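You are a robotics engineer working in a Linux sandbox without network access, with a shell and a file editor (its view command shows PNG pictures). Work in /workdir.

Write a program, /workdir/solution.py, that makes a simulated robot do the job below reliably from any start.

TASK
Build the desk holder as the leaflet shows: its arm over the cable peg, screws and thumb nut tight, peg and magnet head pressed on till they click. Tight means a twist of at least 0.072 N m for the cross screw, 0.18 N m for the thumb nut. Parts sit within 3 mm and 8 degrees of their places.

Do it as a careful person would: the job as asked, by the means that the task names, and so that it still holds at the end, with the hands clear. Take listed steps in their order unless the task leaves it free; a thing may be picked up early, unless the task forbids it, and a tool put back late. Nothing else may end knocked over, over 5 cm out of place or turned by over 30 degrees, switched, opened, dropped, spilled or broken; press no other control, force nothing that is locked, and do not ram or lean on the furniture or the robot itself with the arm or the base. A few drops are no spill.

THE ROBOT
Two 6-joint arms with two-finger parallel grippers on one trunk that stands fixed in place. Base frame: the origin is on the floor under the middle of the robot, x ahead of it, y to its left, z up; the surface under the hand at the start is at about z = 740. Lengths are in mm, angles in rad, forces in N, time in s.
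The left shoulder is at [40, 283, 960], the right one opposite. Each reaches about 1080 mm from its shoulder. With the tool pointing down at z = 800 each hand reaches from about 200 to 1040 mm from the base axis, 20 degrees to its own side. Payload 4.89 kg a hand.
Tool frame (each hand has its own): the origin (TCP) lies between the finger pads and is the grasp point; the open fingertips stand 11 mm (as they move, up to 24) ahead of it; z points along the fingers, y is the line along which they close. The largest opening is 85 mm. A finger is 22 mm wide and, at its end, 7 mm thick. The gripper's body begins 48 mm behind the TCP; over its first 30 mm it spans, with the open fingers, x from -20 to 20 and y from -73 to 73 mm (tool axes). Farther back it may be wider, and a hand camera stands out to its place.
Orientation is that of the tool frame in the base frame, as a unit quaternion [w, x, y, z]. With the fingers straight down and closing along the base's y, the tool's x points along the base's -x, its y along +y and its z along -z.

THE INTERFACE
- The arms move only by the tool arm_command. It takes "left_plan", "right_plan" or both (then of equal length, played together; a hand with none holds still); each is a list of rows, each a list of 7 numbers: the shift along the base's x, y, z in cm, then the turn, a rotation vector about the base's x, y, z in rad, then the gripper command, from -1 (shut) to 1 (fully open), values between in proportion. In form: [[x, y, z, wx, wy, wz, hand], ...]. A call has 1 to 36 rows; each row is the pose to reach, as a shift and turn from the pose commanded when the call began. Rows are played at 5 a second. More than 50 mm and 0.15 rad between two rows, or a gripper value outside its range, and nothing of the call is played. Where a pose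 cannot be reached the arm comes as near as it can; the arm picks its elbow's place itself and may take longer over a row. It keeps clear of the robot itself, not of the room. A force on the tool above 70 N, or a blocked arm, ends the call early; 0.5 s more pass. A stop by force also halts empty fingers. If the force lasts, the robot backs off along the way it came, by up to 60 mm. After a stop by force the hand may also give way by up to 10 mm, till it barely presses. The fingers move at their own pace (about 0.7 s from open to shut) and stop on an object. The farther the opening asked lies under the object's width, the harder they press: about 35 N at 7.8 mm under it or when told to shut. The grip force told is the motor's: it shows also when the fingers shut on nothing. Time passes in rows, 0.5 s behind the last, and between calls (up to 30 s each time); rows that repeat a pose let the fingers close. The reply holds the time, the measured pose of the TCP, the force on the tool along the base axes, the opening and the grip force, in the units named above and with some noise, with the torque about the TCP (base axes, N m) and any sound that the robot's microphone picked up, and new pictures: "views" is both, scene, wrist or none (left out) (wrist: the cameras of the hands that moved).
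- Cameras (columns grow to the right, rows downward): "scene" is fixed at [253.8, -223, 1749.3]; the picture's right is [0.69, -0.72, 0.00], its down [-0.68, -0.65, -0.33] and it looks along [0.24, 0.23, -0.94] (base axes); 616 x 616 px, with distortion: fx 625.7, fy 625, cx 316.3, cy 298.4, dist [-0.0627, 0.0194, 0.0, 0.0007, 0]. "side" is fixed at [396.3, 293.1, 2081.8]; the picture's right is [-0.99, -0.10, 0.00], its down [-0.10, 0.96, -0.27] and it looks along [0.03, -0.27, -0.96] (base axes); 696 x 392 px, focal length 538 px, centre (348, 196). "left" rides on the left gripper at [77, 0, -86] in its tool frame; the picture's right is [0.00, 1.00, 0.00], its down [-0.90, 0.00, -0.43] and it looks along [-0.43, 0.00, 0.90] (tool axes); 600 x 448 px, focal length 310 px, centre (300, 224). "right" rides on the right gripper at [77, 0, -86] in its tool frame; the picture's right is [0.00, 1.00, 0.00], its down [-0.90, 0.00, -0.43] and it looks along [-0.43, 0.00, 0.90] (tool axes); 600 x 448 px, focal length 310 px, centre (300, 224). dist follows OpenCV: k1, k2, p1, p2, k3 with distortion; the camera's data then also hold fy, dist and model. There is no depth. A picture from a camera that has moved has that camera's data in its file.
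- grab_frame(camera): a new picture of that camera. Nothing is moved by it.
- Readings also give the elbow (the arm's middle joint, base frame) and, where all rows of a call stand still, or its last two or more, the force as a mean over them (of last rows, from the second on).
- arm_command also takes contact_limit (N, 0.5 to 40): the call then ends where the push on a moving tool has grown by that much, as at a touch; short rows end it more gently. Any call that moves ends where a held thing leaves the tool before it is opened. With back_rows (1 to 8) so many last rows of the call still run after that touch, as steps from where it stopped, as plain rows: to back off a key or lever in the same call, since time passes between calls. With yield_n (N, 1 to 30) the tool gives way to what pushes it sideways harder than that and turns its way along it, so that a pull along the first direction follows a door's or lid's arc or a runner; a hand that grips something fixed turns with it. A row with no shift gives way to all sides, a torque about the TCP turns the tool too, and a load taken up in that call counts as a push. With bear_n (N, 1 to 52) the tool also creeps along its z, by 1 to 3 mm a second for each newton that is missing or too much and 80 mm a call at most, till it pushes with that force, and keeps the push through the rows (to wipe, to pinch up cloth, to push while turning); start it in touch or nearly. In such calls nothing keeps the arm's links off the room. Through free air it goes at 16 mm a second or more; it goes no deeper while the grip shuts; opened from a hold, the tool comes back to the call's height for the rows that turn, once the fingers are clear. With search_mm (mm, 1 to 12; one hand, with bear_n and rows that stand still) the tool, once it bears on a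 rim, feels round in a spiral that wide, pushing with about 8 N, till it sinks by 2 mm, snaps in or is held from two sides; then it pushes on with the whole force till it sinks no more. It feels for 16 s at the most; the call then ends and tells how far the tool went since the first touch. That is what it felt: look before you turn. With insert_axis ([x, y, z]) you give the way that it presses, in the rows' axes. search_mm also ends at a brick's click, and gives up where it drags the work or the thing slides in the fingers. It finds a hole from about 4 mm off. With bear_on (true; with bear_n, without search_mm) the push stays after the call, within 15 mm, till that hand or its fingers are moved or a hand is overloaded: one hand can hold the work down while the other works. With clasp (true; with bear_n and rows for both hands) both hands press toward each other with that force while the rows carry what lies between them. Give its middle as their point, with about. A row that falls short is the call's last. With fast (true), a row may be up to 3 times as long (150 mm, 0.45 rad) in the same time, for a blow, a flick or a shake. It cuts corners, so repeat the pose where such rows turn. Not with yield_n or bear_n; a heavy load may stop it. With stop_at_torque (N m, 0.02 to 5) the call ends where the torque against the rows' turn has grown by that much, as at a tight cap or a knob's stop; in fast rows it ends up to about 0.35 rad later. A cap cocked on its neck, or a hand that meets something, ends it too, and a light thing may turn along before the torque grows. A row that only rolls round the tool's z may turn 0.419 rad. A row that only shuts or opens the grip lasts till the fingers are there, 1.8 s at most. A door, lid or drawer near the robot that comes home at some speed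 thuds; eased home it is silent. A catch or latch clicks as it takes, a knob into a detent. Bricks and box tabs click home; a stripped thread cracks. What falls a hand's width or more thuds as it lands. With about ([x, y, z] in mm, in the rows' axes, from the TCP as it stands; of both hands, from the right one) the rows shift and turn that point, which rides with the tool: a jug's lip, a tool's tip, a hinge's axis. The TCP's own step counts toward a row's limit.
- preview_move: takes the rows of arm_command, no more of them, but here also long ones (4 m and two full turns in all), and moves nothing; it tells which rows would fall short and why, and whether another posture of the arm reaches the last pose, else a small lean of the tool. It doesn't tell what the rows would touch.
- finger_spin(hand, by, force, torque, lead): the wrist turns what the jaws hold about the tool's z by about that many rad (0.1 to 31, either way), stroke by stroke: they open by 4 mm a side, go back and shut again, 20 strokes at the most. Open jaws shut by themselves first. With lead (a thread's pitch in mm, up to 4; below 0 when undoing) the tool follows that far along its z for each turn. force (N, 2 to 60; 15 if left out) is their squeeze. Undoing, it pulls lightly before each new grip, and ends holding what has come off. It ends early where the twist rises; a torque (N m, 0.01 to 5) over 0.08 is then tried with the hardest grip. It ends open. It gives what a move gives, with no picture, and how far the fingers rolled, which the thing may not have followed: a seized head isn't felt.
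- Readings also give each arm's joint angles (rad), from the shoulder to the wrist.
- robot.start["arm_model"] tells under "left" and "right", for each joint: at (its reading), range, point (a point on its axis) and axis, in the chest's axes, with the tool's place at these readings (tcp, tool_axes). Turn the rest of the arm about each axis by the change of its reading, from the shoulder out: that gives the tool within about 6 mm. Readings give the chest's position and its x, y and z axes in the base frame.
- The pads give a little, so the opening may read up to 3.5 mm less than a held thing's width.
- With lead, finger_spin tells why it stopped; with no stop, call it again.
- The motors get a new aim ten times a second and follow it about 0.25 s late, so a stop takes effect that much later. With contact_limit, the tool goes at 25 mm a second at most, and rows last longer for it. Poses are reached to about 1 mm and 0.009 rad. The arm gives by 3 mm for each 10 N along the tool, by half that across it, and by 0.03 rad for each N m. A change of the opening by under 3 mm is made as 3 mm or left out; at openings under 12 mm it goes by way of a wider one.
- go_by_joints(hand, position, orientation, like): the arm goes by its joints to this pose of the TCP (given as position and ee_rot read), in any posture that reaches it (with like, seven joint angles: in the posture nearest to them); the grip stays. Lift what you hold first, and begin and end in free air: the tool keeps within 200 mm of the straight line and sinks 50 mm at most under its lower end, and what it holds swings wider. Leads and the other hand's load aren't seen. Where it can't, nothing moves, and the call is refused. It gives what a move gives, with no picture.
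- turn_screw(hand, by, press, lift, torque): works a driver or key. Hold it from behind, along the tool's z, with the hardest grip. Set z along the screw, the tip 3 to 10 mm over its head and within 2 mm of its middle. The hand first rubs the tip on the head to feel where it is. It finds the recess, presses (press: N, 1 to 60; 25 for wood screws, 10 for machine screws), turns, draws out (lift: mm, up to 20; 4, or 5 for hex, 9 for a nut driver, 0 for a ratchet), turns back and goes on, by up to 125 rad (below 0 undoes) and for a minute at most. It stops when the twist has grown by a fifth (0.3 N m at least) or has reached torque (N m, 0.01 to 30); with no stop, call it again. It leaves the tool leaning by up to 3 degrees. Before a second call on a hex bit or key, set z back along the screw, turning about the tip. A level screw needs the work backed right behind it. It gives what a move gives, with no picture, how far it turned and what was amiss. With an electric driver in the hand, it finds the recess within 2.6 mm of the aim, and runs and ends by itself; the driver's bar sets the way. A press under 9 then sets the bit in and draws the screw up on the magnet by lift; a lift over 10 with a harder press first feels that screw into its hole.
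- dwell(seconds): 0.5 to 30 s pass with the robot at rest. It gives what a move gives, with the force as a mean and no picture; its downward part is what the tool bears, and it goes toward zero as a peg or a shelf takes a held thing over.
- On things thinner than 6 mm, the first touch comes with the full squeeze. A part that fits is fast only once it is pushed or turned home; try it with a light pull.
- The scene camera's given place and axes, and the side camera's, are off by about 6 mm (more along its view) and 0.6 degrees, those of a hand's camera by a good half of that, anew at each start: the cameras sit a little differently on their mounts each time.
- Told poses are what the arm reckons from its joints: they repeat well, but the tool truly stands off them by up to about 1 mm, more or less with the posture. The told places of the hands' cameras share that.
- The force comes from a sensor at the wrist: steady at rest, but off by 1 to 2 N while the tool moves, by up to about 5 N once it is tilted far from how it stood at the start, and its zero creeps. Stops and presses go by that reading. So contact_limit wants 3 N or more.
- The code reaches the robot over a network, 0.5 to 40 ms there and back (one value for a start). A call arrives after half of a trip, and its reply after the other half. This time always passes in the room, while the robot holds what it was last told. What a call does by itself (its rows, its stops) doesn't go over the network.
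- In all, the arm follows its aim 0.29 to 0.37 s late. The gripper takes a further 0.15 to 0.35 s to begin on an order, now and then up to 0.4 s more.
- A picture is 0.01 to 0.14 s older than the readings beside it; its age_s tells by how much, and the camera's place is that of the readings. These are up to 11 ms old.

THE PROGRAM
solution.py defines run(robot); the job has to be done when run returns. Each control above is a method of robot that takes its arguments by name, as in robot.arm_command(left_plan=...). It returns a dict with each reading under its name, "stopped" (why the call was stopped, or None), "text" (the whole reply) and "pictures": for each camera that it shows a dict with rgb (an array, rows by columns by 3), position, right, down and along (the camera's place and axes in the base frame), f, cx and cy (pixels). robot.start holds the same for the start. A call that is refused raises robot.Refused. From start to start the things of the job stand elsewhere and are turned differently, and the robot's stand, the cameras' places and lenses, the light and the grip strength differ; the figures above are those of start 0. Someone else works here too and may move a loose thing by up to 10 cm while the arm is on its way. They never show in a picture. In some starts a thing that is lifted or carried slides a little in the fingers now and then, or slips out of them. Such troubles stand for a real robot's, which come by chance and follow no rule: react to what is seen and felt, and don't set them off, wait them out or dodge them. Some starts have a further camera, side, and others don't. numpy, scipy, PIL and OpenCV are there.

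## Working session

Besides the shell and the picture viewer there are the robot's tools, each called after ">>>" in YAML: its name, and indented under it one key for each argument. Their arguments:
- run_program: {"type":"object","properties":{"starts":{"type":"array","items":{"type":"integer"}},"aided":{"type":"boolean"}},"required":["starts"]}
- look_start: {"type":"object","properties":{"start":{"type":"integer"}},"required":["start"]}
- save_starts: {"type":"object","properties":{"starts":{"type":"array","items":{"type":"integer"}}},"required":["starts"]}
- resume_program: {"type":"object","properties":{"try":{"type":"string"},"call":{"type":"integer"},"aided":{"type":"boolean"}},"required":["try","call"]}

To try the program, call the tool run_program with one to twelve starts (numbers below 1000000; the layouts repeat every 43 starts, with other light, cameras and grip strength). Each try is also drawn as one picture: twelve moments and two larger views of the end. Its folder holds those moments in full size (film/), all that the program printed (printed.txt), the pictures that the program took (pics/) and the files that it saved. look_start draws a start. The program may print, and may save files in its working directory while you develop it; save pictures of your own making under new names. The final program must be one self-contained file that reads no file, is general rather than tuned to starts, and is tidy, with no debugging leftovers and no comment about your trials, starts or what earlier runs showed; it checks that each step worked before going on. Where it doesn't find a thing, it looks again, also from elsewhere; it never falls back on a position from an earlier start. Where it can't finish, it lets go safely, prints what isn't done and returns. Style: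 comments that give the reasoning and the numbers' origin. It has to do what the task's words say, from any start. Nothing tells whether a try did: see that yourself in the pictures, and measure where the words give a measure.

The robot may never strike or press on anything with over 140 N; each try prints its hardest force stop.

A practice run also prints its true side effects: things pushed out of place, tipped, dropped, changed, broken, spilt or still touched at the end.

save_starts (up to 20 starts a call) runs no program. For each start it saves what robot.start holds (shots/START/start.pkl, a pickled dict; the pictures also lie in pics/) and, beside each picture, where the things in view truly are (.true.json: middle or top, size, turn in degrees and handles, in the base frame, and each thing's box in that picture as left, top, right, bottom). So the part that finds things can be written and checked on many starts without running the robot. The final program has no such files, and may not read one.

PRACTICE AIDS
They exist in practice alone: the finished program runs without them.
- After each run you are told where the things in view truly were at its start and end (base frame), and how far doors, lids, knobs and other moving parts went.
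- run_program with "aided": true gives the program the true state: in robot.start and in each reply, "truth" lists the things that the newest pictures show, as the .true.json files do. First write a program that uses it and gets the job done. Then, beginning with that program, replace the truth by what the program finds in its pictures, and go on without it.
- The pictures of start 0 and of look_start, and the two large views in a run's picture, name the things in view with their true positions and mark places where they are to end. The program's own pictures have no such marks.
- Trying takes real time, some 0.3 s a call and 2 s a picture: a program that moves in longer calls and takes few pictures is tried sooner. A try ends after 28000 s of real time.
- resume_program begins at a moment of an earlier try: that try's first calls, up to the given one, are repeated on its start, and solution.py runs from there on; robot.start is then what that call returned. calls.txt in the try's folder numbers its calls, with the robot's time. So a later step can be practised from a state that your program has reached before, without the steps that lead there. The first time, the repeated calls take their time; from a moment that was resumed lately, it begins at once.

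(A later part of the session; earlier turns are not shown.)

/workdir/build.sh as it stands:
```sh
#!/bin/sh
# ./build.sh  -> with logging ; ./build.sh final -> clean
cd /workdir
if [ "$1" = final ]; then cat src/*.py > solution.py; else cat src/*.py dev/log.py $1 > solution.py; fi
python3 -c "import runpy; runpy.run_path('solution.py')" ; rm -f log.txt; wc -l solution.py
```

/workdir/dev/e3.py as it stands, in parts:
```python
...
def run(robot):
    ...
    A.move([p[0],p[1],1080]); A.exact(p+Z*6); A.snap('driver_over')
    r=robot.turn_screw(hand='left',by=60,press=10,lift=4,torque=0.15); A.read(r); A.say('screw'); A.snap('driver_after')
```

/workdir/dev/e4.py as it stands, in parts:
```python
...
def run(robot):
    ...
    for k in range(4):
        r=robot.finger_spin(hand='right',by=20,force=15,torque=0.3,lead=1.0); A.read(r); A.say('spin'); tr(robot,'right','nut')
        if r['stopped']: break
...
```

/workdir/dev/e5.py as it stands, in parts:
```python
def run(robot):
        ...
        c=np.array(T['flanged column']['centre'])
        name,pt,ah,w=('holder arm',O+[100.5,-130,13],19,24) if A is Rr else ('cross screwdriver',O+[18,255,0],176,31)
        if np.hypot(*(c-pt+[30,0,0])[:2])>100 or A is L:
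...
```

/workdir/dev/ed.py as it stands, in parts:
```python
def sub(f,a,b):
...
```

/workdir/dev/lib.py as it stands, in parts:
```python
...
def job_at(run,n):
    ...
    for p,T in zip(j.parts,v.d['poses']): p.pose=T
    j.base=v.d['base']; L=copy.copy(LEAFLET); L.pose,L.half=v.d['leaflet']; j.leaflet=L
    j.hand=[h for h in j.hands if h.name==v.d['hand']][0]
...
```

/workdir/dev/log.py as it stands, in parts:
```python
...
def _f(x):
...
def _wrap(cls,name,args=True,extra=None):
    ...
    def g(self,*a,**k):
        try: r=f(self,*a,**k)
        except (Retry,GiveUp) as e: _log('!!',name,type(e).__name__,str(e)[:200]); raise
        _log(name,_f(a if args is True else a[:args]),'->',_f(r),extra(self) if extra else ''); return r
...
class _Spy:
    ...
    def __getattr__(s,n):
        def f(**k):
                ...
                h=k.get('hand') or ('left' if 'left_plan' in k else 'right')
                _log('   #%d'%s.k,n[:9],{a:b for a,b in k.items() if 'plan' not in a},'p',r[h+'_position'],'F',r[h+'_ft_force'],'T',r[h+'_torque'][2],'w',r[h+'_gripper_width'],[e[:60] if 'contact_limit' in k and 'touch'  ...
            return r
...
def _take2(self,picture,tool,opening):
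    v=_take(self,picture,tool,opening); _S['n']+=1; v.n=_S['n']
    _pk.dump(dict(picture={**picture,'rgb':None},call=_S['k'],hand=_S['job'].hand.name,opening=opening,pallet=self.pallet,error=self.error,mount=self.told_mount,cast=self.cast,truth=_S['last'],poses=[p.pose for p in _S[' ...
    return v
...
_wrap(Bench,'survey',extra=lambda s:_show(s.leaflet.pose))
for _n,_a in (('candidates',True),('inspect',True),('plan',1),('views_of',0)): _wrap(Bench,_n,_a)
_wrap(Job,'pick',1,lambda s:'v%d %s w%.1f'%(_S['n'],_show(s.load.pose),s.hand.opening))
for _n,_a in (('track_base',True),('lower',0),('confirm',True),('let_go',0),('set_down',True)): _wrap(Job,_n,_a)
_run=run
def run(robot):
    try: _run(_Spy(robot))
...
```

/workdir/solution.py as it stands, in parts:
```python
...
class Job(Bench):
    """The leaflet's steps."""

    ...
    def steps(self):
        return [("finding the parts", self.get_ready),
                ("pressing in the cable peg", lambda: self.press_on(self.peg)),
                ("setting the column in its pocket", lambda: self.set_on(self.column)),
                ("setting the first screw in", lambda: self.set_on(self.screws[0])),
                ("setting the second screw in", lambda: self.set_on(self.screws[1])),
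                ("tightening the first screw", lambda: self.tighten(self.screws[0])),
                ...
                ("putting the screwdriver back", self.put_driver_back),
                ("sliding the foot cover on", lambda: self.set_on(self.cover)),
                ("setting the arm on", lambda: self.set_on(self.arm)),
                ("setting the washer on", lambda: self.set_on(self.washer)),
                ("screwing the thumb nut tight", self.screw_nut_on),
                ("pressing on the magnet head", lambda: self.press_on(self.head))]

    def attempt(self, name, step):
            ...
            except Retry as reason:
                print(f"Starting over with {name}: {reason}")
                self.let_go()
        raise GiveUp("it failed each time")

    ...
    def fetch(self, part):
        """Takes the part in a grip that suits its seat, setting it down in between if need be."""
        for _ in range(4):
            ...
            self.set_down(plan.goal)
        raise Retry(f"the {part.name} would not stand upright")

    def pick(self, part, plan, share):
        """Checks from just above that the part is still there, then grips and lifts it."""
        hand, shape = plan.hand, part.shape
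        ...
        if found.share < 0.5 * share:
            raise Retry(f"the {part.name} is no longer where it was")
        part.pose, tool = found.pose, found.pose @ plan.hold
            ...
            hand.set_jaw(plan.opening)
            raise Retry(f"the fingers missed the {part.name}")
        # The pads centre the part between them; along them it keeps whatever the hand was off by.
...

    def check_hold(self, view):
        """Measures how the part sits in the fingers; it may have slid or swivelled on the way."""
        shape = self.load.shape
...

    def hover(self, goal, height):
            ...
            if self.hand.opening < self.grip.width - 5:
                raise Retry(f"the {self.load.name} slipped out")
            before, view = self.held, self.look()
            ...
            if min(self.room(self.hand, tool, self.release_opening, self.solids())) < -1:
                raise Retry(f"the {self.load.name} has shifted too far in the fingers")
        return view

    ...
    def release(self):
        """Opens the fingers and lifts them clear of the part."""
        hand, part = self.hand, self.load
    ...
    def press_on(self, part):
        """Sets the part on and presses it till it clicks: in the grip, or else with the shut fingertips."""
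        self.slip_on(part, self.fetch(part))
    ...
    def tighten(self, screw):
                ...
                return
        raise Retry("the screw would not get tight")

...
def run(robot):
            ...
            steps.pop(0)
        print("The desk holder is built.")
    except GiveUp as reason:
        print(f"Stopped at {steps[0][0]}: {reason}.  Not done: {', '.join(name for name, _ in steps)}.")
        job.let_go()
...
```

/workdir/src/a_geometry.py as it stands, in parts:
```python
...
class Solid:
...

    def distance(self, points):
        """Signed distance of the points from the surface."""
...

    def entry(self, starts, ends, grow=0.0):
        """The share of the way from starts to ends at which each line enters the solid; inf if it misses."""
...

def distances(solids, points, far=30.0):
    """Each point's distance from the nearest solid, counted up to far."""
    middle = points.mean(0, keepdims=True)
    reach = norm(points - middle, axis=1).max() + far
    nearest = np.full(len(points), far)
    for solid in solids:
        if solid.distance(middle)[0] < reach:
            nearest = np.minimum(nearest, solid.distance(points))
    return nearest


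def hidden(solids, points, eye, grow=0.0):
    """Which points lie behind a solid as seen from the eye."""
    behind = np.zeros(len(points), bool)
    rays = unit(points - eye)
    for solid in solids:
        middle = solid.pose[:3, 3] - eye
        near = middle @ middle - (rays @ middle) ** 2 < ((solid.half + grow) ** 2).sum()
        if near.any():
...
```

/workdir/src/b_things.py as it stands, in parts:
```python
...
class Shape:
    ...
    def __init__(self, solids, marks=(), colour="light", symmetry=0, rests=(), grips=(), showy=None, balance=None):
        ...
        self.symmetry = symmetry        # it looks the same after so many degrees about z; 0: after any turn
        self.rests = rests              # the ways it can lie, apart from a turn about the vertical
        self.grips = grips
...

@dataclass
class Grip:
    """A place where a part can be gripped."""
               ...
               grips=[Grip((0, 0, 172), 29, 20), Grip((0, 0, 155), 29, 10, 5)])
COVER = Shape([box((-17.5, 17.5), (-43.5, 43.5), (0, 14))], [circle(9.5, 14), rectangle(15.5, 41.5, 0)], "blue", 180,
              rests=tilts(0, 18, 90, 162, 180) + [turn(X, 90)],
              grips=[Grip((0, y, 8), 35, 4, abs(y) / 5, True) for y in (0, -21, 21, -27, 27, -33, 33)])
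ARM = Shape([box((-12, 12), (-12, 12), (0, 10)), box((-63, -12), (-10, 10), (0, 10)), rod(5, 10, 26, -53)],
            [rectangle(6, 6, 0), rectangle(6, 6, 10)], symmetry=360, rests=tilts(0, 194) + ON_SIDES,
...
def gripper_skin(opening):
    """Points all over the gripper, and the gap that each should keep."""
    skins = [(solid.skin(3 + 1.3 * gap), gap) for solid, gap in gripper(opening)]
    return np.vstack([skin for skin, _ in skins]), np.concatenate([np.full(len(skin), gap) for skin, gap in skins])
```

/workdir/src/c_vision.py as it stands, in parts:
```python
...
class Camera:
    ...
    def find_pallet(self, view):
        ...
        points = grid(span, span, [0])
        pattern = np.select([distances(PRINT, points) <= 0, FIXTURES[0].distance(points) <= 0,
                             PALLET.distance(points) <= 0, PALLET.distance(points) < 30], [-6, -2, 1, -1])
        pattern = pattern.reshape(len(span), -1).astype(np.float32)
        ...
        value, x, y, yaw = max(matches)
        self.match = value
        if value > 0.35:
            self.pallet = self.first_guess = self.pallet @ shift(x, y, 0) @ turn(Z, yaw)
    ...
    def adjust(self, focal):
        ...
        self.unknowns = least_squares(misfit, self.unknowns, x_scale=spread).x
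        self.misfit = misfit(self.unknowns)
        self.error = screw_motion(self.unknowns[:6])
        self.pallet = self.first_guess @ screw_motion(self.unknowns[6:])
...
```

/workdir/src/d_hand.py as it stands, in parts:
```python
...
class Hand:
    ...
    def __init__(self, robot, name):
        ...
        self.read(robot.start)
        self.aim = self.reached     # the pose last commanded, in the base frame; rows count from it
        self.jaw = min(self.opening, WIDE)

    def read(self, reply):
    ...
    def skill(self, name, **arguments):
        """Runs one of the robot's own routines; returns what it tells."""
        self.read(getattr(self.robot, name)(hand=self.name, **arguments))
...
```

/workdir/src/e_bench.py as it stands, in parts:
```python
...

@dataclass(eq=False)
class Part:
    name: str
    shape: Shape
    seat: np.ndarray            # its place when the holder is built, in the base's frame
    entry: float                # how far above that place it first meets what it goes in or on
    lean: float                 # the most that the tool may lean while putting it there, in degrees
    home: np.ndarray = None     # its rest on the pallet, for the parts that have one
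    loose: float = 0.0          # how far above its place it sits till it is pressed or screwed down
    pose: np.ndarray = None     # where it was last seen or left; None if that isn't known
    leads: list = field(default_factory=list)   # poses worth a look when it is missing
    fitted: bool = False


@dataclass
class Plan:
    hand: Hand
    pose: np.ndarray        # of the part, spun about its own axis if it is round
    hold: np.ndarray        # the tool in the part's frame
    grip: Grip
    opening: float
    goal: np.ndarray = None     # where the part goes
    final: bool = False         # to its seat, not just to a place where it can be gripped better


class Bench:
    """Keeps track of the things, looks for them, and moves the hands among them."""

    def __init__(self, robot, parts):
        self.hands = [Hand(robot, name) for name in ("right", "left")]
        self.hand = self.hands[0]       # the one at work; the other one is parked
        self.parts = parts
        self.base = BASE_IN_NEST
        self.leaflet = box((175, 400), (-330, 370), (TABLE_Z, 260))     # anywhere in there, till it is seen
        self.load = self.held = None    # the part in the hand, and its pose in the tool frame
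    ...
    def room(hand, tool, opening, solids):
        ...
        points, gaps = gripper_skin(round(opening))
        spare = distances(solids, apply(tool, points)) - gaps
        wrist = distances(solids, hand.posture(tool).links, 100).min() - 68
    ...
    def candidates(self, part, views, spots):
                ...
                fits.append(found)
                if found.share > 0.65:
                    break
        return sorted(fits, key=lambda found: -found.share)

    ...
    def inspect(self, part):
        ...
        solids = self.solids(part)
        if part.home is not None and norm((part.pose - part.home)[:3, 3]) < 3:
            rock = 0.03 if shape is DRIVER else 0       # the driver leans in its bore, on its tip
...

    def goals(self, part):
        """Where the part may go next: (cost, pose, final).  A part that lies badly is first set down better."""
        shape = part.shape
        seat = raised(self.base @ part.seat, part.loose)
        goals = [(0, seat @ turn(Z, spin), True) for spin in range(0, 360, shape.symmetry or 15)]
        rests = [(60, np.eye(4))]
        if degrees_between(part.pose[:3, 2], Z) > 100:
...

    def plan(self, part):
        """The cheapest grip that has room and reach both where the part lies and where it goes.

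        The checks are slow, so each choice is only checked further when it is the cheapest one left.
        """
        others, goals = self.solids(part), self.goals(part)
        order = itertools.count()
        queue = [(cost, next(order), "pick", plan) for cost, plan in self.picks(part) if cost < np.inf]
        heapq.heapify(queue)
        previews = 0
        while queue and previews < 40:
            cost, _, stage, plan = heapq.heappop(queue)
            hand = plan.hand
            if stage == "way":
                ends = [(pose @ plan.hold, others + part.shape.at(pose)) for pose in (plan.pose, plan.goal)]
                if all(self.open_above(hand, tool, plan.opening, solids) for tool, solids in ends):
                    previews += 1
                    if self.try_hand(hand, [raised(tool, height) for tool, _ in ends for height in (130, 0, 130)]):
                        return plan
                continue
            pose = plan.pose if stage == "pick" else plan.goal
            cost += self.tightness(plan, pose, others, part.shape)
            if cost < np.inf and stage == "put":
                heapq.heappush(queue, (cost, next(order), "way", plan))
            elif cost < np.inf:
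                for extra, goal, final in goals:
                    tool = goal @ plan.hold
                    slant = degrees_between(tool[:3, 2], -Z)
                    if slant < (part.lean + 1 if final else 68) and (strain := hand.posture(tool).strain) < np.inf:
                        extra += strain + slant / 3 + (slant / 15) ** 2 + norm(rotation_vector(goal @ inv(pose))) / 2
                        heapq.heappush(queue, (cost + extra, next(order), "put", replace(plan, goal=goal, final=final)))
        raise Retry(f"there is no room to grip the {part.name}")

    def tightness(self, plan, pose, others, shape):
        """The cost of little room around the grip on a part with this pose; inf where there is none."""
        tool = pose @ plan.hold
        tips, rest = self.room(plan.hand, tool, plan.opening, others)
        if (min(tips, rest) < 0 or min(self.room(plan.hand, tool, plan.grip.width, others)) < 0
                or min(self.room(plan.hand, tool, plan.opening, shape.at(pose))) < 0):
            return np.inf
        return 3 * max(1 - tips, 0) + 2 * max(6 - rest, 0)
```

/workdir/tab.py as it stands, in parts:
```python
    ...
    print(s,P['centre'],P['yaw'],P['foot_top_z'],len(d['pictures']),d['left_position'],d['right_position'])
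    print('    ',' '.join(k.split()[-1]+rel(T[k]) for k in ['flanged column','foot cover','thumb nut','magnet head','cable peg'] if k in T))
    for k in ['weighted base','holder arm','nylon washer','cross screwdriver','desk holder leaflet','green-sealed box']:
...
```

```bash
cd /workdir && cat > src/f_job.py <<'E'
# ---------------------------------------------------------------- the job

# The task asks for 0.072 and 0.18 N m.  These are well above that and above the sensor's noise of 0.015 N m.
SCREW_TORQUE, NUT_TORQUE = 0.15, 0.3
SCREW_TRAVEL = 4.0      # from sitting on its thread to tight
# A part counts as placed within this; the task allows 3 mm and 8 degrees, the rest is for the error of measuring.
NEAR, UPRIGHT = 2.2, 6.0


class Job(Bench):
    """The leaflet's steps."""

    def __init__(self, robot):
        base = Part("base", BASE, None, BASE_IN_NEST, entry=0, lean=0, pose=BASE_IN_NEST)
        self.peg = Part("cable peg", PEG, base, shift(-28, 0, 2), entry=7, lean=60, loose=7)
        self.column = column = Part("column", COLUMN, base, shift(25, 0, 9), entry=3, lean=20)
        self.screws = [Part("screw", SCREW, column, shift(0, y, -1), entry=6, lean=60, drop=1.5,
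                            home=shift(-20, tube, 12), socket=10) for y, tube in ((29, 120), (-29, 170))]
        self.driver = Part("screwdriver", DRIVER, self.screws[0], shift(0, 0, 14), entry=0, lean=0,
                           home=shift(19.5, 255, 0), socket=70)
        self.cover = Part("foot cover", COVER, column, shift(0, 0, 0), entry=126, lean=35)
        self.arm = Part("arm", ARM, column, shift(0, 0, 105), entry=21, lean=25, home=shift(100.5, -130, 8))
        self.washer = Part("washer", WASHER, column, shift(0, 0, 115), entry=11, lean=25, drop=1,
                           home=shift(-40, -130, 8))
        self.nut = Part("thumb nut", NUT, column, shift(0, 0, 119), entry=7, lean=0, loose=6)
        self.head = Part("magnet head", HEAD, self.arm, shift(-53, 0, 17), entry=9, lean=20, loose=6)
        super().__init__(robot, base, [self.peg, column, *self.screws, self.driver, self.cover, self.arm, self.washer,
                                       self.nut, self.head])
        self.grasp = None       # the plan by which the load is held

    def steps(self):
        return [("finding the parts", self.get_ready),
                ("pressing in the cable peg", lambda: self.press_on(self.peg)),
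                ("setting the column in its pocket", lambda: self.set_on(self.column)),
                ("setting the first screw in", lambda: self.set_on(self.screws[0])),
                ("setting the second screw in", lambda: self.set_on(self.screws[1])),
                ("tightening the screws", self.tighten_screws),
                ("sliding the foot cover on", lambda: self.set_on(self.cover)),
                ("setting the arm on", lambda: self.set_on(self.arm)),
                ("setting the washer on", lambda: self.set_on(self.washer)),
                ("screwing the thumb nut tight", self.screw_nut_on),
                ("pressing on the magnet head", lambda: self.press_on(self.head))]

    def attempt(self, name, step):
        for _ in range(7):
            try:
                self.let_go()
                return step()
            except (Retry, self.hand.robot.Refused) as reason:
                print(f"Starting over with {name}: {reason}")
        raise GiveUp("it failed each time")

    # ------------------------------------------------------------ taking and leaving parts

    def fetch(self, part):
        """Takes the part in a grip that suits its seat, setting it down in between if need be."""
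        for _ in range(4):
            found = self.locate(part)
            self.pick(part, self.plan(part), found.share)
            if self.grasp.final:
                return
            self.set_down()
        raise Retry(f"the {part.name} would not stand upright")

    def pick(self, part, plan, share):
        """Checks from just above that the part is still there, then grips and lifts it."""
        hand, shape = plan.hand, part.shape
        tool = plan.pose @ plan.hold
        hover = apply(plan.pose, shape.skin)[:, 2].max() - apply(tool, gripper_skin(round(plan.opening))[0])[:, 2].min()
        hand.jaw = plan.opening
        self.travel(raised(tool, max(hover, 6) + 14))
        play = 0.15 if part.socket and part.is_home else 1.5
        found = fit(shape, plan.pose, [self.look()], self.solids(part), (play, play, 0, 0, 0, 0.02 * bool(shape.symmetry)))
        if found.share < 0.5 * share:
            raise Retry(f"the {part.name} is no longer where it was")
        part.pose, tool = found.pose, found.pose @ plan.hold
        if stop := hand.move(raised(tool, 10), contact_limit=6) or hand.home_in(tool, 10 * Z, contact_limit=6):
            raise Retry(stop)
        hand.set_jaw(0)
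        if not -3.5 < hand.opening - plan.grip.width < 2.5:
            hand.set_jaw(plan.opening)
            raise Retry(f"the fingers missed the {part.name}")
        # The pads centre the part between them; along them it keeps whatever the hand was off by.
        self.held = shift((inv(hand.tool) @ tool)[:3, 3] * (1, 0, 1)) @ inv(plan.hold)
        self.load, self.grasp, part.fitted = part, plan, False
        self.draw_out()

    def draw_out(self):
        """Lifts the held part gently off the bench, or clear of the socket or seat that it is in."""
        hand, part = self.hand, self.load
        pose = hand.tool @ self.held
        rise = 20
        for place, depth in ((part.home, part.socket), (part.place, part.entry)):
            if place is not None and norm((pose - place)[:2, 3]) < 10:
                rise = max(rise, place[2, 3] + depth + 12 - pose[2, 3])
        if stop := hand.move(raised(hand.tool, rise), step=4, contact_limit=8):
            raise Retry(stop)

    def check_hold(self, view):
        """Measures how the part sits in the fingers; it may have slid or swivelled on the way."""
        shape = self.load.shape
        guess = view.tool @ self.held
        pads = view.tool @ shift(apply(self.held, self.grasp.grip.point))
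        twist = 0.02 * bool(shape.symmetry)
        steady = fit(shape, guess, [view], (), (0.3, 0.15, 0.1, 0.003, 0.005, twist), 3, pads)
        found = steady
        for slide, swivel in itertools.product((-4, 0, 4, 8), (0, -6, 6, -14, 14)):
            moved = raised(pads @ turn(Y, swivel) @ inv(pads) @ guess, -slide)
            other = fit(shape, moved, [view], (), (1, 0.15, 3, 0.003, 0.06, twist), 5, pads)
            if other.share > steady.share + 0.15 and other.merit > found.merit:
                found = other
        self.held = inv(view.tool) @ found.pose
        return found

    def check_load(self):
        if self.hand.opening < self.grasp.grip.width - 5:
            raise Retry(f"the {self.load.name} slipped")

    def hover(self, height):
        """Brings the held part this far over its goal and looks at both.  Returns the view."""
        goal = self.grasp.goal
        for _ in range(3):
            self.travel(raised(goal, height) @ inv(self.held))
            self.check_load()
            before, view = self.held, self.look()
            self.check_hold(view)
            if norm((self.held - before)[:3, 3]) < 4:
                break
            if min(self.room(self.hand, goal @ inv(self.held), self.grasp.opening, self.solids())) < -1:
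                raise Retry(f"the {self.load.name} has shifted too far in the fingers")
        return view

    def bring_over(self, height):
        """Brings the held part exactly this far over its goal, which follows the part that it goes on."""
        grasp, host = self.grasp, self.load.host
        view = self.hover(height + 12)
        if grasp.final:
            on_host = inv(host.pose) @ grasp.goal
            self.track(host, [view])
            grasp.goal = host.pose @ on_host
        self.hand.home_in(raised(grasp.goal, height) @ inv(self.held), 12 * Z, contact_limit=4)

    def height(self):
        """How far the held part is above its goal."""
        return (self.hand.tool @ self.held - self.grasp.goal)[2, 3]

    def lower(self, past):
        """Lowers the held part till it touches, at most this far past its goal.  Returns its height."""
        hand, depth = self.hand, self.height() + past
        if hand.move(raised(inv(hand.camera.pallet) @ hand.aim, -depth), step=1.2 if depth < 30 else 2.5, contact_limit=4):
            self.check_load()
            hand.press(4, rows=5)
        return self.height()

    def insert(self, entry, loose=0.0):
        """Lowers the held part in or onto its goal, feeling around wherever it lands on a rim."""
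        past = 0 if self.grasp.final and self.load.drop else 1.5
        for _ in range(4):
            self.bring_over(entry + 2)
            before, height = np.inf, self.lower(past)
            while loose + 1.7 < height < before - 1:
                self.hand.press(9, rows=3, search_mm=4)
                self.check_load()
                before, height = height, self.lower(past)
            if height <= loose + 1.7:
                return
        raise Retry(f"the {self.load.name} would not go in")

    def release(self):
        """Opens the fingers and lifts them clear of the part."""
        hand, part = self.hand, self.load
        part.pose, self.load = hand.tool @ self.held, None
        hand.set_jaw(self.grasp.opening)
        tips = apply(hand.tool, gripper_skin(round(hand.opening))[0])
        hand.move(raised(hand.tool, apply(part.pose, part.shape.skin)[:, 2].max() - tips[:, 2].min() + 12), step=8)

    def set_down(self):
        """Leaves the held part at its goal: in its socket, or on the mat."""
        if self.load.socket and self.grasp.goal[2, 2] > 0.99:
            self.insert(self.load.socket)
        else:
            self.bring_over(6)
            self.lower(past=8)
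        self.release()

    def let_go(self):
        """After a failure: sets down what is still held, as it is turned, or notes that it is lost."""
        hand, part = self.hand, self.load
        if part is None:
            return
        hand.stay(4)
        pose = hand.tool @ self.held
        on_mat = raised(pose, -apply(pose, part.shape.skin)[:, 2].min())
        if hand.opening < 2:
            part.leads = [place for place in (part.pose, part.place) if norm((pose - place)[:2, 3]) < 10] or [on_mat]
            part.pose = self.load = None
            return
        goal = shift(self.free_places(part, 1)[0] - apply(pose, part.shape.middle) * (1, 1, 0)) @ on_mat
        if part.socket and degrees_between(pose[:3, 2], Z) < 30:
            goal = part.home @ swing(pose[:3, 2], Z) @ shift(-pose[:3, 3]) @ pose
        self.grasp.goal, self.grasp.final = goal, False
        self.draw_out()
        self.set_down()

    # ------------------------------------------------------------ fitting parts

    def track(self, host, views):
        """Measures where the base is in its nest and where the host is on it, as the arm reckons them here."""
        load = self.load.shape.at(views[0].tool @ self.held) if self.load else []
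        found = fit(BASE, self.base.pose, views, self.things() + load, (0.7, 0.7, 0, 0, 0, 0.01))
        if found.share > 0.3:
            motion = found.pose @ inv(self.base.pose)
            for part in [self.base] + [part for part in self.parts if part.fitted]:
                part.pose = motion @ part.pose
        if host.shape in (COLUMN, ARM):
            play = (0.2, 0.2, 0, 0, 0, 0.03 if host.shape is ARM else 0.003)
            found = fit(host.shape, host.pose, views, self.things(host) + load, play, frame=host.pose)
            if found.share > 0.3:
                host.pose = found.pose

    def measure(self, part):
        """Checks in two pictures that the part stands upright over its seat.  Returns how far above it."""
        shape = part.shape
        views = self.views_of(apply(part.pose, shape.middle))
        self.track(part.host, views)
        seat, solids = part.place, self.solids(part)
        found = max((fit(shape, raised(seat, up), views, solids, (2, 2, 3, 0.03, 0.03, 0.05)) for up in (-3, 0, 3, 6)),
                    key=lambda found: found.merit)
        off = apply(inv(seat) @ found.pose, shape.middle) - shape.middle
        part.fitted = found.share > 0.3 and norm(off[:2]) < NEAR and degrees_between(found.pose[:3, 2], Z) < UPRIGHT
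        if not part.fitted:
            raise Retry(f"the {part.name} is not on its seat")
        part.pose = fit(shape, raised(seat, off[2] * (abs(off[2]) > NEAR)), views, solids, (0.5, 0.5, 0, 0, 0, 0.03),
                        frame=seat).pose
        return off[2]

    def put_on(self, part):
        self.fetch(part)
        self.insert(part.entry - part.drop, part.loose)

    def set_on(self, part):
        self.put_on(part)
        self.release()
        if self.measure(part) > NEAR:
            raise Retry(f"the {part.name} sits too high")

    def press_on(self, part):
        """Sets the part on and presses it till it clicks: in the grip, or else with the shut fingertips."""
        clicked = False
        if not part.fitted:
            self.put_on(part)
            # A leaning hand only starts it in its seat: under more force it would swivel in the pads.
            straight = degrees_between(self.hand.tool[:3, 2], -Z) < 15
            clicked = self.click(22 if straight else 10, search_mm=4) or straight and self.click(36)
            self.release()
        if self.measure(part) > NEAR or not clicked:
            top = apply(part.pose, (0, 0, part.shape.size[2] + finger_reach(0)))
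            tool = shift(top) @ DOWN
            self.travel(raised(tool, 20))
            self.hand.set_jaw(0)
            self.hand.move(raised(tool, -4), step=3, contact_limit=4)
            self.click(25) or self.click(52)
            self.hand.move(raised(tool, 20))
            if self.measure(part) > NEAR:
                raise Retry(f"the {part.name} did not go home")

    def click(self, force, **options):
        """Presses with this force; tells whether something clicked."""
        self.hand.press(force, rows=8, **options)
        clicked = "snap" in str(self.hand.reply.get("heard"))
        self.hand.press(force, rows=4)
        return clicked or "snap" in str(self.hand.reply.get("heard"))

    def tighten_screws(self):
        driver = self.driver
        for screw in self.screws:
            if not screw.tight:
                self.tighten(screw)
        if self.load is None and not driver.is_home:
            self.fetch(driver)
        if self.load:
            # It goes back turned the way it stood.
            self.grasp.goal = driver.home @ turn(Z, np.degrees(rotation_vector(self.grasp.pose)[2]))
            self.grasp.final = False
            self.set_down()
        self.locate(driver)
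        if not driver.is_home:
            raise Retry("the screwdriver is not in its holder")
        for screw in self.screws:
            screw.tight = self.measure(screw) < NEAR - SCREW_TRAVEL
        if not all(screw.tight for screw in self.screws):
            raise Retry("a screw is not down on the flange")

    def tighten(self, screw):
        driver = self.driver
        driver.host = screw
        if self.load is None:
            self.fetch(driver)
        for _ in range(8):
            self.grasp.goal[:3, 3] = driver.place[:3, 3]
            self.bring_over(5)
            self.hand.skill("turn_screw", by=60, press=10, lift=4, torque=SCREW_TORQUE)
            self.check_load()
            screw.tight = "twist" in str(self.hand.reply["stopped"])
            self.draw_out()
            if screw.tight:
                return
        raise Retry("the screw would not get tight")

    def screw_nut_on(self):
        nut = self.nut
        self.put_on(nut)
        for _ in range(6):
            self.hand.skill("finger_spin", by=20, force=15, torque=NUT_TORQUE, lead=1)
            if "twist" in str(self.hand.reply["stopped"]):
                break
        self.release()
        self.measure(nut)


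def run(robot):
    job = Job(robot)
    steps = job.steps()
    try:
        while steps:
            job.attempt(*steps[0])
            steps.pop(0)
        print("The desk holder is built.")
    except GiveUp as reason:
        print(f"Stopped at {steps[0][0]}: {reason}.  Not done: {', '.join(name for name, _ in steps)}.")
    try:
        job.attempt("taking the hand away", job.park)
    except GiveUp:
        print("The hand could not be taken away.")
E
python3 - <<'E'
exec(open('/workdir/dev/ed.py').read())
span(B,'@dataclass(eq=False)\nclass Part','@dataclass\nclass Plan','''@dataclass(eq=False)
class Part:
    name: str
    shape: Shape
    host: "Part"                # the part that it goes in or on
    seat: np.ndarray            # its pose there, in the host's frame
    entry: float                # how far above the seat it first meets the host
    lean: float                 # the most that the tool may lean while putting it there, in degrees
    loose: float = 0.0          # how far above the seat it stays till it is pressed or screwed down
    drop: float = 0.0           # how far above the seat it is let go, as the fingers have no more room
    home: np.ndarray = None     # its rest on the pallet, for the parts that have one
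    socket: float = 0.0         # how deep it stands in that rest, for the parts that can't stand by themselves
    pose: np.ndarray = None     # where it was last seen or left; None if that isn't known
    leads: list = field(default_factory=list)   # poses worth a look when it is missing
    fitted: bool = False
    tight: bool = False

    @property
    def place(self):
        return self.host.pose @ self.seat

    @property
    def is_home(self):
        return self.home is not None and self.pose is not None and norm((self.pose - self.home)[:3, 3]) < 5


''')
sub(B,'def __init__(self, robot, parts):','def __init__(self, robot, base, parts):')
sub(B,'''        self.parts = parts
        self.base = BASE_IN_NEST
''','''        self.base, self.parts = base, parts
''')
sub(B,'if part.home is not None and norm((part.pose - part.home)[:3, 3]) < 3:','if part.is_home:')
sub(B,'''                if found.share > 0.65:
                    break
        return sorted(fits, key=lambda found: -found.share)''','''                if found.share > 0.6 and found.merit > 60:
                    break
        return sorted(fits, key=lambda found: -found.merit / np.sqrt(found.length + 30))''')
sub(B,'''        seat = raised(self.base @ part.seat, part.loose)
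        goals = [(0, seat @ turn(Z, spin), True) for spin in range(0, 360, shape.symmetry or 15)]
''','''        spins = [turn(Z, spin) for spin in range(0, 360, shape.symmetry or 15)]
        goals = [(0, raised(part.place, part.drop) @ spin, True) for spin in spins]
        if part.socket:
            return goals + [(30, part.home @ spin, False) for spin in spins]
''')
sub(B,'min(self.room(plan.hand, tool, plan.grip.width, others)) < 0','min(self.room(plan.hand, tool, plan.grip.width + 2, others)) < 0')
sub(V,"        self.match = value\n","")
sub(V,"        self.misfit = misfit(self.unknowns)\n","")
sub(H,'''        """Runs one of the robot's own routines; returns what it tells."""''','''        """Runs one of the robot's own routines."""''')
sub(H,'''        self.aim = self.reached
        return self.reply["text"]
''','''        self.aim = self.reached
''')
L='/workdir/dev/log.py'
sub(L,"base=_S['job'].base,","base=_S['job'].base.pose,")
sub(L,"for _n,_a in (('track_base',True),('lower',0),('confirm',True),('let_go',0),('set_down',True)): _wrap(Job,_n,_a)","""for _n,_a in (('lower',0),('set_down',0)): _wrap(Job,_n,_a)
_fit=fit; _FL=[]
def fit(*a,**k):
    r=_fit(*a,**k); _FL.append(r); del _FL[:-6]; return r
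_wrap(Job,'track',True,lambda s:_f(_FL[-2:] if _FL[-1].pose[2,3]>1 else _FL[-1:]))
_wrap(Job,'measure',True,lambda s:_f(max(_FL[-5:-1],key=lambda f:f.merit)))""")
sub(L,",('views_of',0))",")")
sub(L,"for _n,_a in (('candidates',True),('inspect',True),('plan',1)): _wrap(Bench,_n,_a)","for _n,_a in (('candidates',2),('inspect',True),('plan',1)): _wrap(Bench,_n,_a,lambda s:'v%d'%_S['n'])")
sub(L,"[e[:60] if 'contact_limit' in k and 'touch' in e else e for e in ex]","['touch' if 'changed by as much' in e else e.split('; the commanded')[0].replace('the right tool went since the first touch','went') for e in ex]")
sub(L,"except (Retry,GiveUp) as e: _log('!!',name,type(e).__name__,str(e)[:200]); raise","except (Retry,GiveUp) as e: _log('!!',name,type(e).__name__,str(e)[:200],'v%d'%_S['n'],_f(_FL[-4:]) if name=='measure' else ''); raise")
sub(L,"_run=run\n","_print=print\ndef print(*a,**k):\n    if 'file' not in k: _log('PRINT',*a); a=[str(x)[:110] for x in a]\n    _print(*a,**k)\n_run=run\n")
sub('/workdir/dev/lib.py',"j.base=v.d['base']","j.base.pose=v.d['base']")
E
./build.sh; cat > /tmp/t.py <<'E'
exec(open('dev/lib.py').read())
j,v=job_at('runs/014_start4',37)
def att(T):
    a=np.degrees(attitude(T)); return '[%.0f %.0f %.0f lean %.0f %.0f spin %.0f]'%(*T[:3,3],*a)
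for p in j.parts[2:]:
    t=time.time(); x=j.plan(p); print(p.name,'%.1f'%(time.time()-t),x.hand.name,att(x.pose@x.hold),att(x.goal@x.hold),x.opening,x.grip,x.final)
    if p is not j.driver: p.pose=p.place
E
python3 /tmp/t.py
```

```text
1626 solution.py
screw 249.1 right [-13 127 45 lean -18 18 spin 45] [67 39 42 lean -24 6 spin 75] 23.2 Grip(point=(0, 0, 12), width=9.2, past=2, cost=6, flat=False) True
screw 165.0 right [-25 162 45 lean 22 -13 spin 60] [60 -37 42 lean 22 -13 spin 60] 23.2 Grip(point=(0, 0, 12), width=9.2, past=2, cost=6, flat=False) True
screwdriver 0.8 right [20 255 176 lean 0 0 spin 60] [64 29 198 lean 0 0 spin 60] 43 Grip(point=(0, 0, 172), width=29, past=20, cost=0.0, flat=False) TrueTraceback (most recent call last):
  File "/tmp/t.py", line 6, in <module>
    t=time.time(); x=j.plan(p); print(p.name,'%.1f'%(time.time()-t),x.hand.name,att(x.pose@x.hold),att(x.goal@x.hold),x.opening,x.grip,x.final)
                     ~~~~~~^^^
  File "<string>", line 1200, in plan
Retry: there is no room to grip the foot cover
```

```bash
cd /workdir && python3 - <<'E'
exec(open('/workdir/dev/ed.py').read())
sub(B,'''            cost += self.tightness(plan, pose, others, part.shape)
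''','''            case = (hand, plan.opening, (pose @ plan.hold).tobytes())
            if case not in checked:
                checked[case] = self.tightness(plan, pose, others, part.shape)
            cost += checked[case]
''')
sub(B,"        previews = 0\n","        checked, previews = {}, 0\n")
E
cat > /tmp/t.py <<'E'
exec(open('dev/lib.py').read())
j,v=job_at('runs/014_start4',37)
def att(T):
    a=np.degrees(attitude(T)); return '[%.0f %.0f %.0f lean %.0f %.0f spin %.0f]'%(*T[:3,3],*a)
for p in j.parts[2:]:
    t=time.time()
    try: x=j.plan(p); print(p.name,'%.1f'%(time.time()-t),x.hand.name,att(x.pose@x.hold),att(x.goal@x.hold),x.opening,x.grip,x.final)
    except Retry:
        others=j.solids(p); print(p.name,time.time()-t)
        for cost,pl in sorted(j.picks(p),key=lambda x:x[0]):
            if pl.hand.name!='right' or pl.opening<45 or cost>25: continue
            tool=pl.pose@pl.hold
            print('%.0f'%cost,pl.grip.point,att(tool),np.array([j.room(pl.hand,tool,pl.opening,others),j.room(pl.hand,tool,pl.opening,p.shape.at(pl.pose)),j.room(pl.hand,p.place@pl.hold,pl.opening,others)]).ravel())
    if p is not j.driver: p.pose=p.place
E
python3 /tmp/t.py | head -40
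```

```text
screw 57.1 right [-13 127 45 lean -18 18 spin 45] [67 39 42 lean -24 6 spin 75] 23.2 Grip(point=(0, 0, 12), width=9.2, past=2, cost=6, flat=False) True
screw 46.5 right [-25 162 45 lean 22 -13 spin 60] [60 -37 42 lean 22 -13 spin 60] 23.2 Grip(point=(0, 0, 12), width=9.2, past=2, cost=6, flat=False) True
screwdriver 0.7 right [20 255 176 lean 0 0 spin 60] [64 29 198 lean 0 0 spin 60] 43 Grip(point=(0, 0, 172), width=29, past=20, cost=0.0, flat=False) True
foot cover 8.806589365005493
1 (0, 0, 8) [-158 -48 28 lean 0 0 spin 14] [  5.32  24.    -6.72  24.    -2.45 -12.  ]
3 (0, 0, 8) [-156 -48 27 lean -1 6 spin 14] [  4.18  24.    -7.5   24.    -2.42 -11.57]
4 (0, 0, 8) [-160 -49 27 lean 1 -6 spin 14] [  4.24  24.    -7.5   24.    -2.42 -11.57]
5 (0, -21, 8) [-153 -69 28 lean 0 0 spin 14] [  5.32  24.    -6.72  24.    -6.2  -11.21]
5 (0, 21, 8) [-163 -28 28 lean 0 0 spin 14] [  5.32  24.    -6.72  24.    -6.2  -11.2 ]
5 (0, 0, 8) [-154 -47 27 lean -3 12 spin 14] [  3.07  24.    -7.52  23.61  -2.34 -11.01]
6 (0, 0, 8) [-158 -48 28 lean 0 0 spin -166] [  5.32  24.    -6.72  24.    -2.45 -12.  ]
6 (0, -27, 8) [-152 -74 28 lean 0 0 spin 14] [  5.32  24.    -6.72  24.    -8.45 -11.94]
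6 (0, 27, 8) [-164 -22 28 lean 0 0 spin 14] [  5.32  24.    -6.72  24.    -8.45 -11.94]
7 (0, 21, 8) [-165 -28 27 lean 1 -6 spin 14] [  4.95  24.    -7.5   24.    -6.2  -11.1 ]
7 (0, 21, 8) [-161 -27 27 lean -1 6 spin 14] [  4.18  24.    -7.5   24.    -6.2  -11.1 ]
7 (0, -21, 8) [-151 -68 27 lean -1 6 spin 14] [  4.18  24.    -7.5   24.    -6.2  -11.1 ]
7 (0, -33, 8) [-150 -80 28 lean 0 0 spin 14] [  5.32  24.    -6.72  24.    -8.7  -11.33]
7 (0, 33, 8) [-166 -16 28 lean 0 0 spin 14] [  5.32  24.    -6.72  24.    -8.7  -11.33]
8 (0, 0, 8) [-156 -48 27 lean -1 6 spin -166] [  4.18  24.    -7.5   24.    -2.42 -11.57]
8 (0, 0, 8) [-152 -47 27 lean -4 17 spin 14] [  2.02  24.    -7.45  21.94  -2.85 -10.16]
8 (0, 27, 8) [-166 -22 27 lean 1 -6 spin 14] [  4.95  24.    -7.5   24.    -8.44 -11.57]
8 (0, 27, 8) [-162 -21 27 lean -1 6 spin 14] [  4.18  24.    -7.5   24.    -8.44 -11.57]
8 (0, -27, 8) [-150 -74 27 lean -1 6 spin 14] [  4.18  24.    -7.5   24.    -8.44 -11.57]
8 (0, 0, 8) [-160 -49 27 lean 1 -6 spin -166] [  4.24  24.    -7.5   24.    -2.42 -11.57]
10 (0, 33, 8) [-168 -17 27 lean 1 -6 spin 14] [  5.15  24.    -7.5   24.    -8.69 -11.2 ]
10 (0, 33, 8) [-164 -16 27 lean -1 6 spin 14] [  4.18  24.    -7.5   24.    -8.69 -11.2 ]
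10 (0, -33, 8) [-148 -80 27 lean -1 6 spin 14] [  4.18  24.    -7.5   24.    -8.69 -11.2 ]
10 (0, 21, 8) [-159 -27 27 lean -3 12 spin 14] [  3.07  23.7   -7.52  23.61  -6.2  -10.73]
10 (0, -21, 8) [-149 -68 27 lean -3 12 spin 14] [  3.07  24.    -7.52  23.61  -6.2  -10.73]
10 (0, -21, 8) [-163 -28 28 lean 0 0 spin -166] [  5.32  24.    -6.72  24.    -6.2  -11.21]
10 (0, 21, 8) [-153 -69 28 lean 0 0 spin -166] [  5.32  24.    -6.72  24.    -6.2  -11.2 ]
10 (0, -21, 8) [-155 -69 27 lean 1 -6 spin 14] [  4.18  24.    -7.5   24.    -6.2  -11.1 ]
10 (0, 0, 8) [-154 -47 27 lean -3 12 spin -166] [  3.07  24.    -7.52  23.61  -2.34 -11.01]
11 (0, 0, 8) [-162 -49 27 lean 3 -12 spin 14] [  3.1   24.    -7.52  23.61  -2.34 -11.01]
11 (0, 27, 8) [-160 -21 27 lean -3 12 spin 14] [  3.07  22.42  -7.52  23.61  -8.41 -11.  ]
11 (0, -27, 8) [-148 -73 27 lean -3 12 spin 14] [  3.07  24.    -7.52  23.61  -8.41 -11.  ]
11 (0, -27, 8) [-164 -22 28 lean 0 0 spin -166] [  5.32  24.    -6.72  24.    -8.45 -11.94]
12 (0, 0, 8) [-150 -46 26 lean -6 24 spin 14] [ 0.86 24.   -7.25 20.19 -2.6  -6.33]
12 (0, -21, 8) [-165 -28 27 lean 1 -6 spin -166] [  4.95  24.    -7.5   24.    -6.2  -11.1 ]
12 (0, -21, 8) [-161 -27 27 lean -1 6 spin -166] [  4.18  24.    -7.5   24.    -6.2  -11.1 ]Exception ignored on flushing sys.stdout:
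BrokenPipeError: [Errno 32] Broken pipe
```

```bash
cd /workdir && python3 - <<'E'
exec(open('/workdir/dev/ed.py').read())
span(T,'COVER = Shape(','ARM = Shape(','''COVER = Shape([box((-43.5, 43.5), (-17.5, 17.5), (0, 14))], [circle(9.5, 14), rectangle(41.5, 15.5, 0)], "blue", 180,
              rests=[turn(X, angle) for angle in (0, 18, 90, 162, 180)] + tilts(90),
              grips=[Grip((x, 0, 8), 35, 4, abs(x) / 5, True) for x in (0, -14, 14, -24, 24, -33, 33)])
''')
span(B,'    def plan(self, part):',None,'''    def plan(self, part):
        """The cheapest grip that has room and reach both where the part lies and where it goes.

        The checks are slow, so each choice is only checked further when it is the cheapest one left.
        """
        shape, others, goals = part.shape, self.solids(part), self.goals(part)
        order = itertools.count()
        queue = [(cost, next(order), "pick", plan) for cost, plan in self.picks(part) if cost < np.inf]
        heapq.heapify(queue)
        ends_by_hold, previews = {}, 0
        while queue and previews < 40:
            cost, _, stage, plan = heapq.heappop(queue)
            hand = plan.hand
            if stage == "pick":
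                hold = (hand, plan.opening, plan.hold.tobytes())
                if ends_by_hold.get(hold) == [] or (cost := cost + self.tightness(plan, plan.pose, others)) == np.inf:
                    continue
                if hold not in ends_by_hold:
                    ends_by_hold[hold] = list(self.ends(part, plan, goals, others))
                for extra, goal, final in ends_by_hold[hold]:
                    extra += degrees_between(goal[:3, 1], plan.pose[:3, 1]) / 100
                    heapq.heappush(queue, (cost + extra, next(order), "way", replace(plan, goal=goal, final=final)))
                continue
            ends = [(pose @ plan.hold, others + shape.at(pose)) for pose in (plan.pose, plan.goal)]
            if all(self.open_above(hand, tool, plan.opening, solids) for tool, solids in ends):
                previews += 1
                if self.try_hand(hand, [raised(tool, height) for tool, _ in ends for height in (130, 0, 130)]):
                    return plan
        raise Retry(f"there is no room to grip the {part.name}")

    def ends(self, part, plan, goals, others):
        """Those of the goals that the part can be put at in this grip, with their whole cost."""
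        if min(self.room(plan.hand, plan.pose @ plan.hold, plan.opening, part.shape.at(plan.pose))) < 0:
            return
        for cost, goal, final in goals:
            tool = goal @ plan.hold
            slant = degrees_between(tool[:3, 2], -Z)
            if slant < (part.lean + 1 if final else 68):
                cost += plan.hand.posture(tool).strain + slant / 3 + (slant / 15) ** 2
                if cost < np.inf and (cost := cost + self.tightness(plan, goal, others)) < np.inf:
                    yield cost, goal, final

    def tightness(self, plan, pose, others):
        """The cost of little room around the grip on a part with this pose; inf where there is none."""
        tool = pose @ plan.hold
        tips, rest = self.room(plan.hand, tool, plan.opening, others)
        if min(tips, rest) < 0 or min(self.room(plan.hand, tool, plan.grip.width + 2, others)) < 0:
            return np.inf
        return 3 * max(1 - tips, 0) + 2 * max(6 - rest, 0)
''')
sub(B,'''        queue = [(cost, next(order), "pick", plan) for''','''        queue = [(cost, next(order), plan) for''')
sub(B,"cost, _, stage, plan = heapq","cost, _, plan = heapq")
sub(B,'if stage == "pick":','if plan.goal is None:')
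sub(B,'next(order), "way", replace','next(order), replace')
E
cat > /tmp/t.py <<'E'
exec(open('dev/lib.py').read())
j,v=job_at('runs/014_start4',37)
def att(T):
    a=np.degrees(attitude(T)); return '[%.0f %.0f %.0f lean %.0f %.0f spin %.0f]'%(*T[:3,3],*a)
print(len(gripper_skin(30)[0]))
def main():
  for p in j.parts[2:]:
    t=time.time()
    x=j.plan(p); print(p.name,'%.1f'%(time.time()-t),x.hand.name,att(x.pose@x.hold),att(x.goal@x.hold),x.opening,x.grip.point,x.grip.past,x.final)
    if p is not j.driver: p.pose=p.place
import cProfile,pstats
cProfile.run('main()','/tmp/p'); pstats.Stats('/tmp/p').sort_stats('cumtime').print_stats(14)
E
python3 /tmp/t.py | cut -c1-170 | grep -v '^$'
```

```text
2646
screw 88.0 right [-13 127 45 lean -18 18 spin 45] [67 39 42 lean -24 6 spin 75] 23.2 (0, 0, 12) 2 True
screw 75.9 right [-25 162 45 lean 22 -13 spin 60] [60 -37 42 lean 22 -13 spin 60] 23.2 (0, 0, 12) 2 True
screwdriver 1.7 right [20 255 176 lean 0 0 spin 60] [64 29 198 lean 0 0 spin 60] 43 (0, 0, 172) 20 True
foot cover 238.5 left [-196 -57 27 lean 4 -17 spin 14] [25 0 36 lean -0 -18 spin -0] 49 (-33, 0, 8) 4 True
arm 0.8 left [100 -130 33 lean 0 0 spin 0] [64 0 139 lean 0 0 spin -0] 38 (0, 0, 5) 4 True
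washer 6.0 left [-40 -130 34 lean 0 0 spin 0] [64 0 151 lean 0 0 spin -0] 36 (0, 0, 2) 0.8 True
thumb nut 2.3 left [-155 55 27 lean 0 0 spin 5] [64 0 155 lean 0 0 spin -0] 41 (0, 0, 9) 6 True
magnet head 3.8 left [-68 -300 26 lean 0 0 spin 0] [11 0 157 lean 0 0 spin -0] 69.5 (0, 0, 13) 7 True
Sun Jan  3 06:43:37 2027    /tmp/p
         225997017 function calls (225996993 primitive calls) in 416.780 seconds
   Ordered by: cumulative time
   List reduced from 208 to 14 due to restriction <14>
   ncalls  tottime  percall  cumtime  percall filename:lineno(function)
        1    0.000    0.000  416.808  416.808 {built-in method builtins.exec}
        1    0.000    0.000  416.808  416.808 <string>:1(<module>)
        1    0.020    0.020  416.808  416.808 /tmp/t.py:6(main)
        8    0.214    0.027  416.783   52.098 <string>:1169(plan)
    44689    1.299    0.000  400.223    0.009 <string>:918(room)
    25565    0.218    0.000  399.054    0.016 <string>:1211(tightness)
    89388    5.976    0.000  380.195    0.004 <string>:187(distances)
  6130771   78.982    0.000  368.188    0.000 <string>:128(distance)
    14939    0.324    0.000  339.508    0.023 <string>:1199(ends)
 13162960  178.789    0.000  178.789    0.000 {method 'reduce' of 'numpy.ufunc' objects}
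  6220303    2.413    0.000  125.563    0.000 {method 'max' of 'numpy.ndarray' objects}
```

```bash
cd /workdir && python3 - <<'E'
exec(open('/workdir/dev/ed.py').read())
span(G,'    def distance(self, points):','    def entry(','')
span(G,'def distances(','def hidden(','''def distances(solids, points, far=30.0):
    """Each point's distance from the nearest solid, counted up to far; below zero inside one."""
    poses, halves, is_round = (np.array(column) for column in zip(*((s.pose, s.half, s.is_round) for s in solids)))

    def table(chosen, spots):
        local = poses[chosen, :3, :3].transpose(0, 2, 1) @ (spots.T - poses[chosen, :3, 3:])
        x, y, z = (np.abs(local) - halves[chosen, :, None]).transpose(1, 0, 2)
        radial = np.sqrt(local[:, 0] ** 2 + local[:, 1] ** 2) - halves[chosen, :1]
        x, y = np.where(is_round[chosen, None], radial, x), np.where(is_round[chosen, None], -np.inf, y)
        outside = np.sqrt(sum(np.maximum(beyond, 0) ** 2 for beyond in (x, y, z)))
        return outside + np.minimum(np.maximum(np.maximum(x, y), z), 0)

    middle = points.mean(0, keepdims=True)
    near = table(slice(None), middle)[:, 0] < norm(points - middle, axis=1).max() + far
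    return table(near, points).min(0, initial=far)


''')
sub(V,'''        pattern = np.select([distances(PRINT, points) <= 0, FIXTURES[0].distance(points) <= 0,
                             PALLET.distance(points) <= 0, PALLET.distance(points) < 30], [-6, -2, 1, -1])''','''        off_mat = distances([PALLET], points)
        pattern = np.select([distances(PRINT, points) <= 0, distances(FIXTURES[:1], points) <= 0, off_mat <= 0,
                             off_mat < 30], [-6, -2, 1, -1])''')
sub(T,"Grip((x, 0, 8), 35, 4, abs","Grip((x, 0, 9), 35, 2.5, abs")
sub(B,"spare = distances(solids, apply(tool, points)) - gaps","spare = np.concatenate([distances(solids, piece, 24) for piece in np.array_split(apply(tool, points), 3)]) - gaps")
sub(T,"skins = [(solid.skin(3 + 1.3 * gap), gap)","skins = [(solid.skin(3 + 1.6 * gap), gap)")
sub(B,'''    def plan(self, part):
        """The cheapest grip that has room and reach both where the part lies and where it goes.

        The checks are slow, so each choice is only checked further when it is the cheapest one left.
        """
        shape, others, goals = part.shape, self.solids(part), self.goals(part)
''','''    def plan(self, part):
        """Plans to take the part to its seat.  A part that lies badly is first set down better."""
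        seats = [(0, raised(part.place, part.drop) @ spin, True) for spin in part.shape.spins]
        if plan := self.cheapest(part, seats, 60) or self.cheapest(part, seats + self.stopovers(part), np.inf):
            return plan
        raise Retry(f"there is no room to grip the {part.name}")

    def cheapest(self, part, goals, limit):
        """The cheapest grip that has room and reach both where the part lies and at one of the goals, or None.

        The checks are slow, so each choice is only checked further when it is the cheapest one left.
        """
        shape, others = part.shape, self.solids(part)
''')
sub(B,"while queue and previews < 40:","while queue and queue[0][0] < limit and previews < 40:")
sub(B,'''                    return plan
        raise Retry(f"there is no room to grip the {part.name}")

    def ends''','''                    return plan
        return None

    def ends''')
span(B,'    def goals(self, part):','        rests = [(60','''    def stopovers(self, part):
        """Where the part may be set down for a better grip, as goals: (cost, pose, final)."""
        shape, goals = part.shape, []
        if part.socket:
            return [(30, part.home @ spin, False) for spin in shape.spins]
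''')
sub(T,"        self.rests = rests ","        self.spins = [turn(Z, angle) for angle in range(0, 360, symmetry or 15)]\n        self.rests = rests ")
E
sed -i 's/^import cProfile.*$//; s/^cProfile.*$/main()/' /tmp/t.py; python3 /tmp/t.py | cut -c1-170 | grep -v '^$'
```

```text
2226
screw 5.0 right [-13 127 45 lean -18 18 spin 45] [67 39 42 lean -24 6 spin 75] 23.2 (0, 0, 12) 2 True
screw 5.0 right [-25 162 45 lean 22 -13 spin 60] [60 -37 42 lean 22 -13 spin 60] 23.2 (0, 0, 12) 2 True
screwdriver 0.7 right [20 255 176 lean 0 0 spin 60] [64 29 198 lean 0 0 spin 60] 43 (0, 0, 172) 20 True
foot cover 3.7 left [-190 -56 28 lean 6 -24 spin 14] [32 0 37 lean -0 -25 spin -0] 49 (-24, 0, 9) 2.5 True
arm 0.1 left [100 -130 33 lean 0 0 spin 0] [64 0 139 lean 0 0 spin -0] 38 (0, 0, 5) 4 True
washer 1.0 left [-40 -130 34 lean 0 0 spin 0] [64 0 151 lean 0 0 spin -0] 36 (0, 0, 2) 0.8 True
thumb nut 0.7 left [-155 55 27 lean 0 0 spin 5] [64 0 155 lean 0 0 spin -0] 41 (0, 0, 9) 6 True
magnet head 0.8 left [-68 -300 26 lean 0 0 spin 0] [11 0 157 lean 0 0 spin -0] 69.5 (0, 0, 13) 7 True
```

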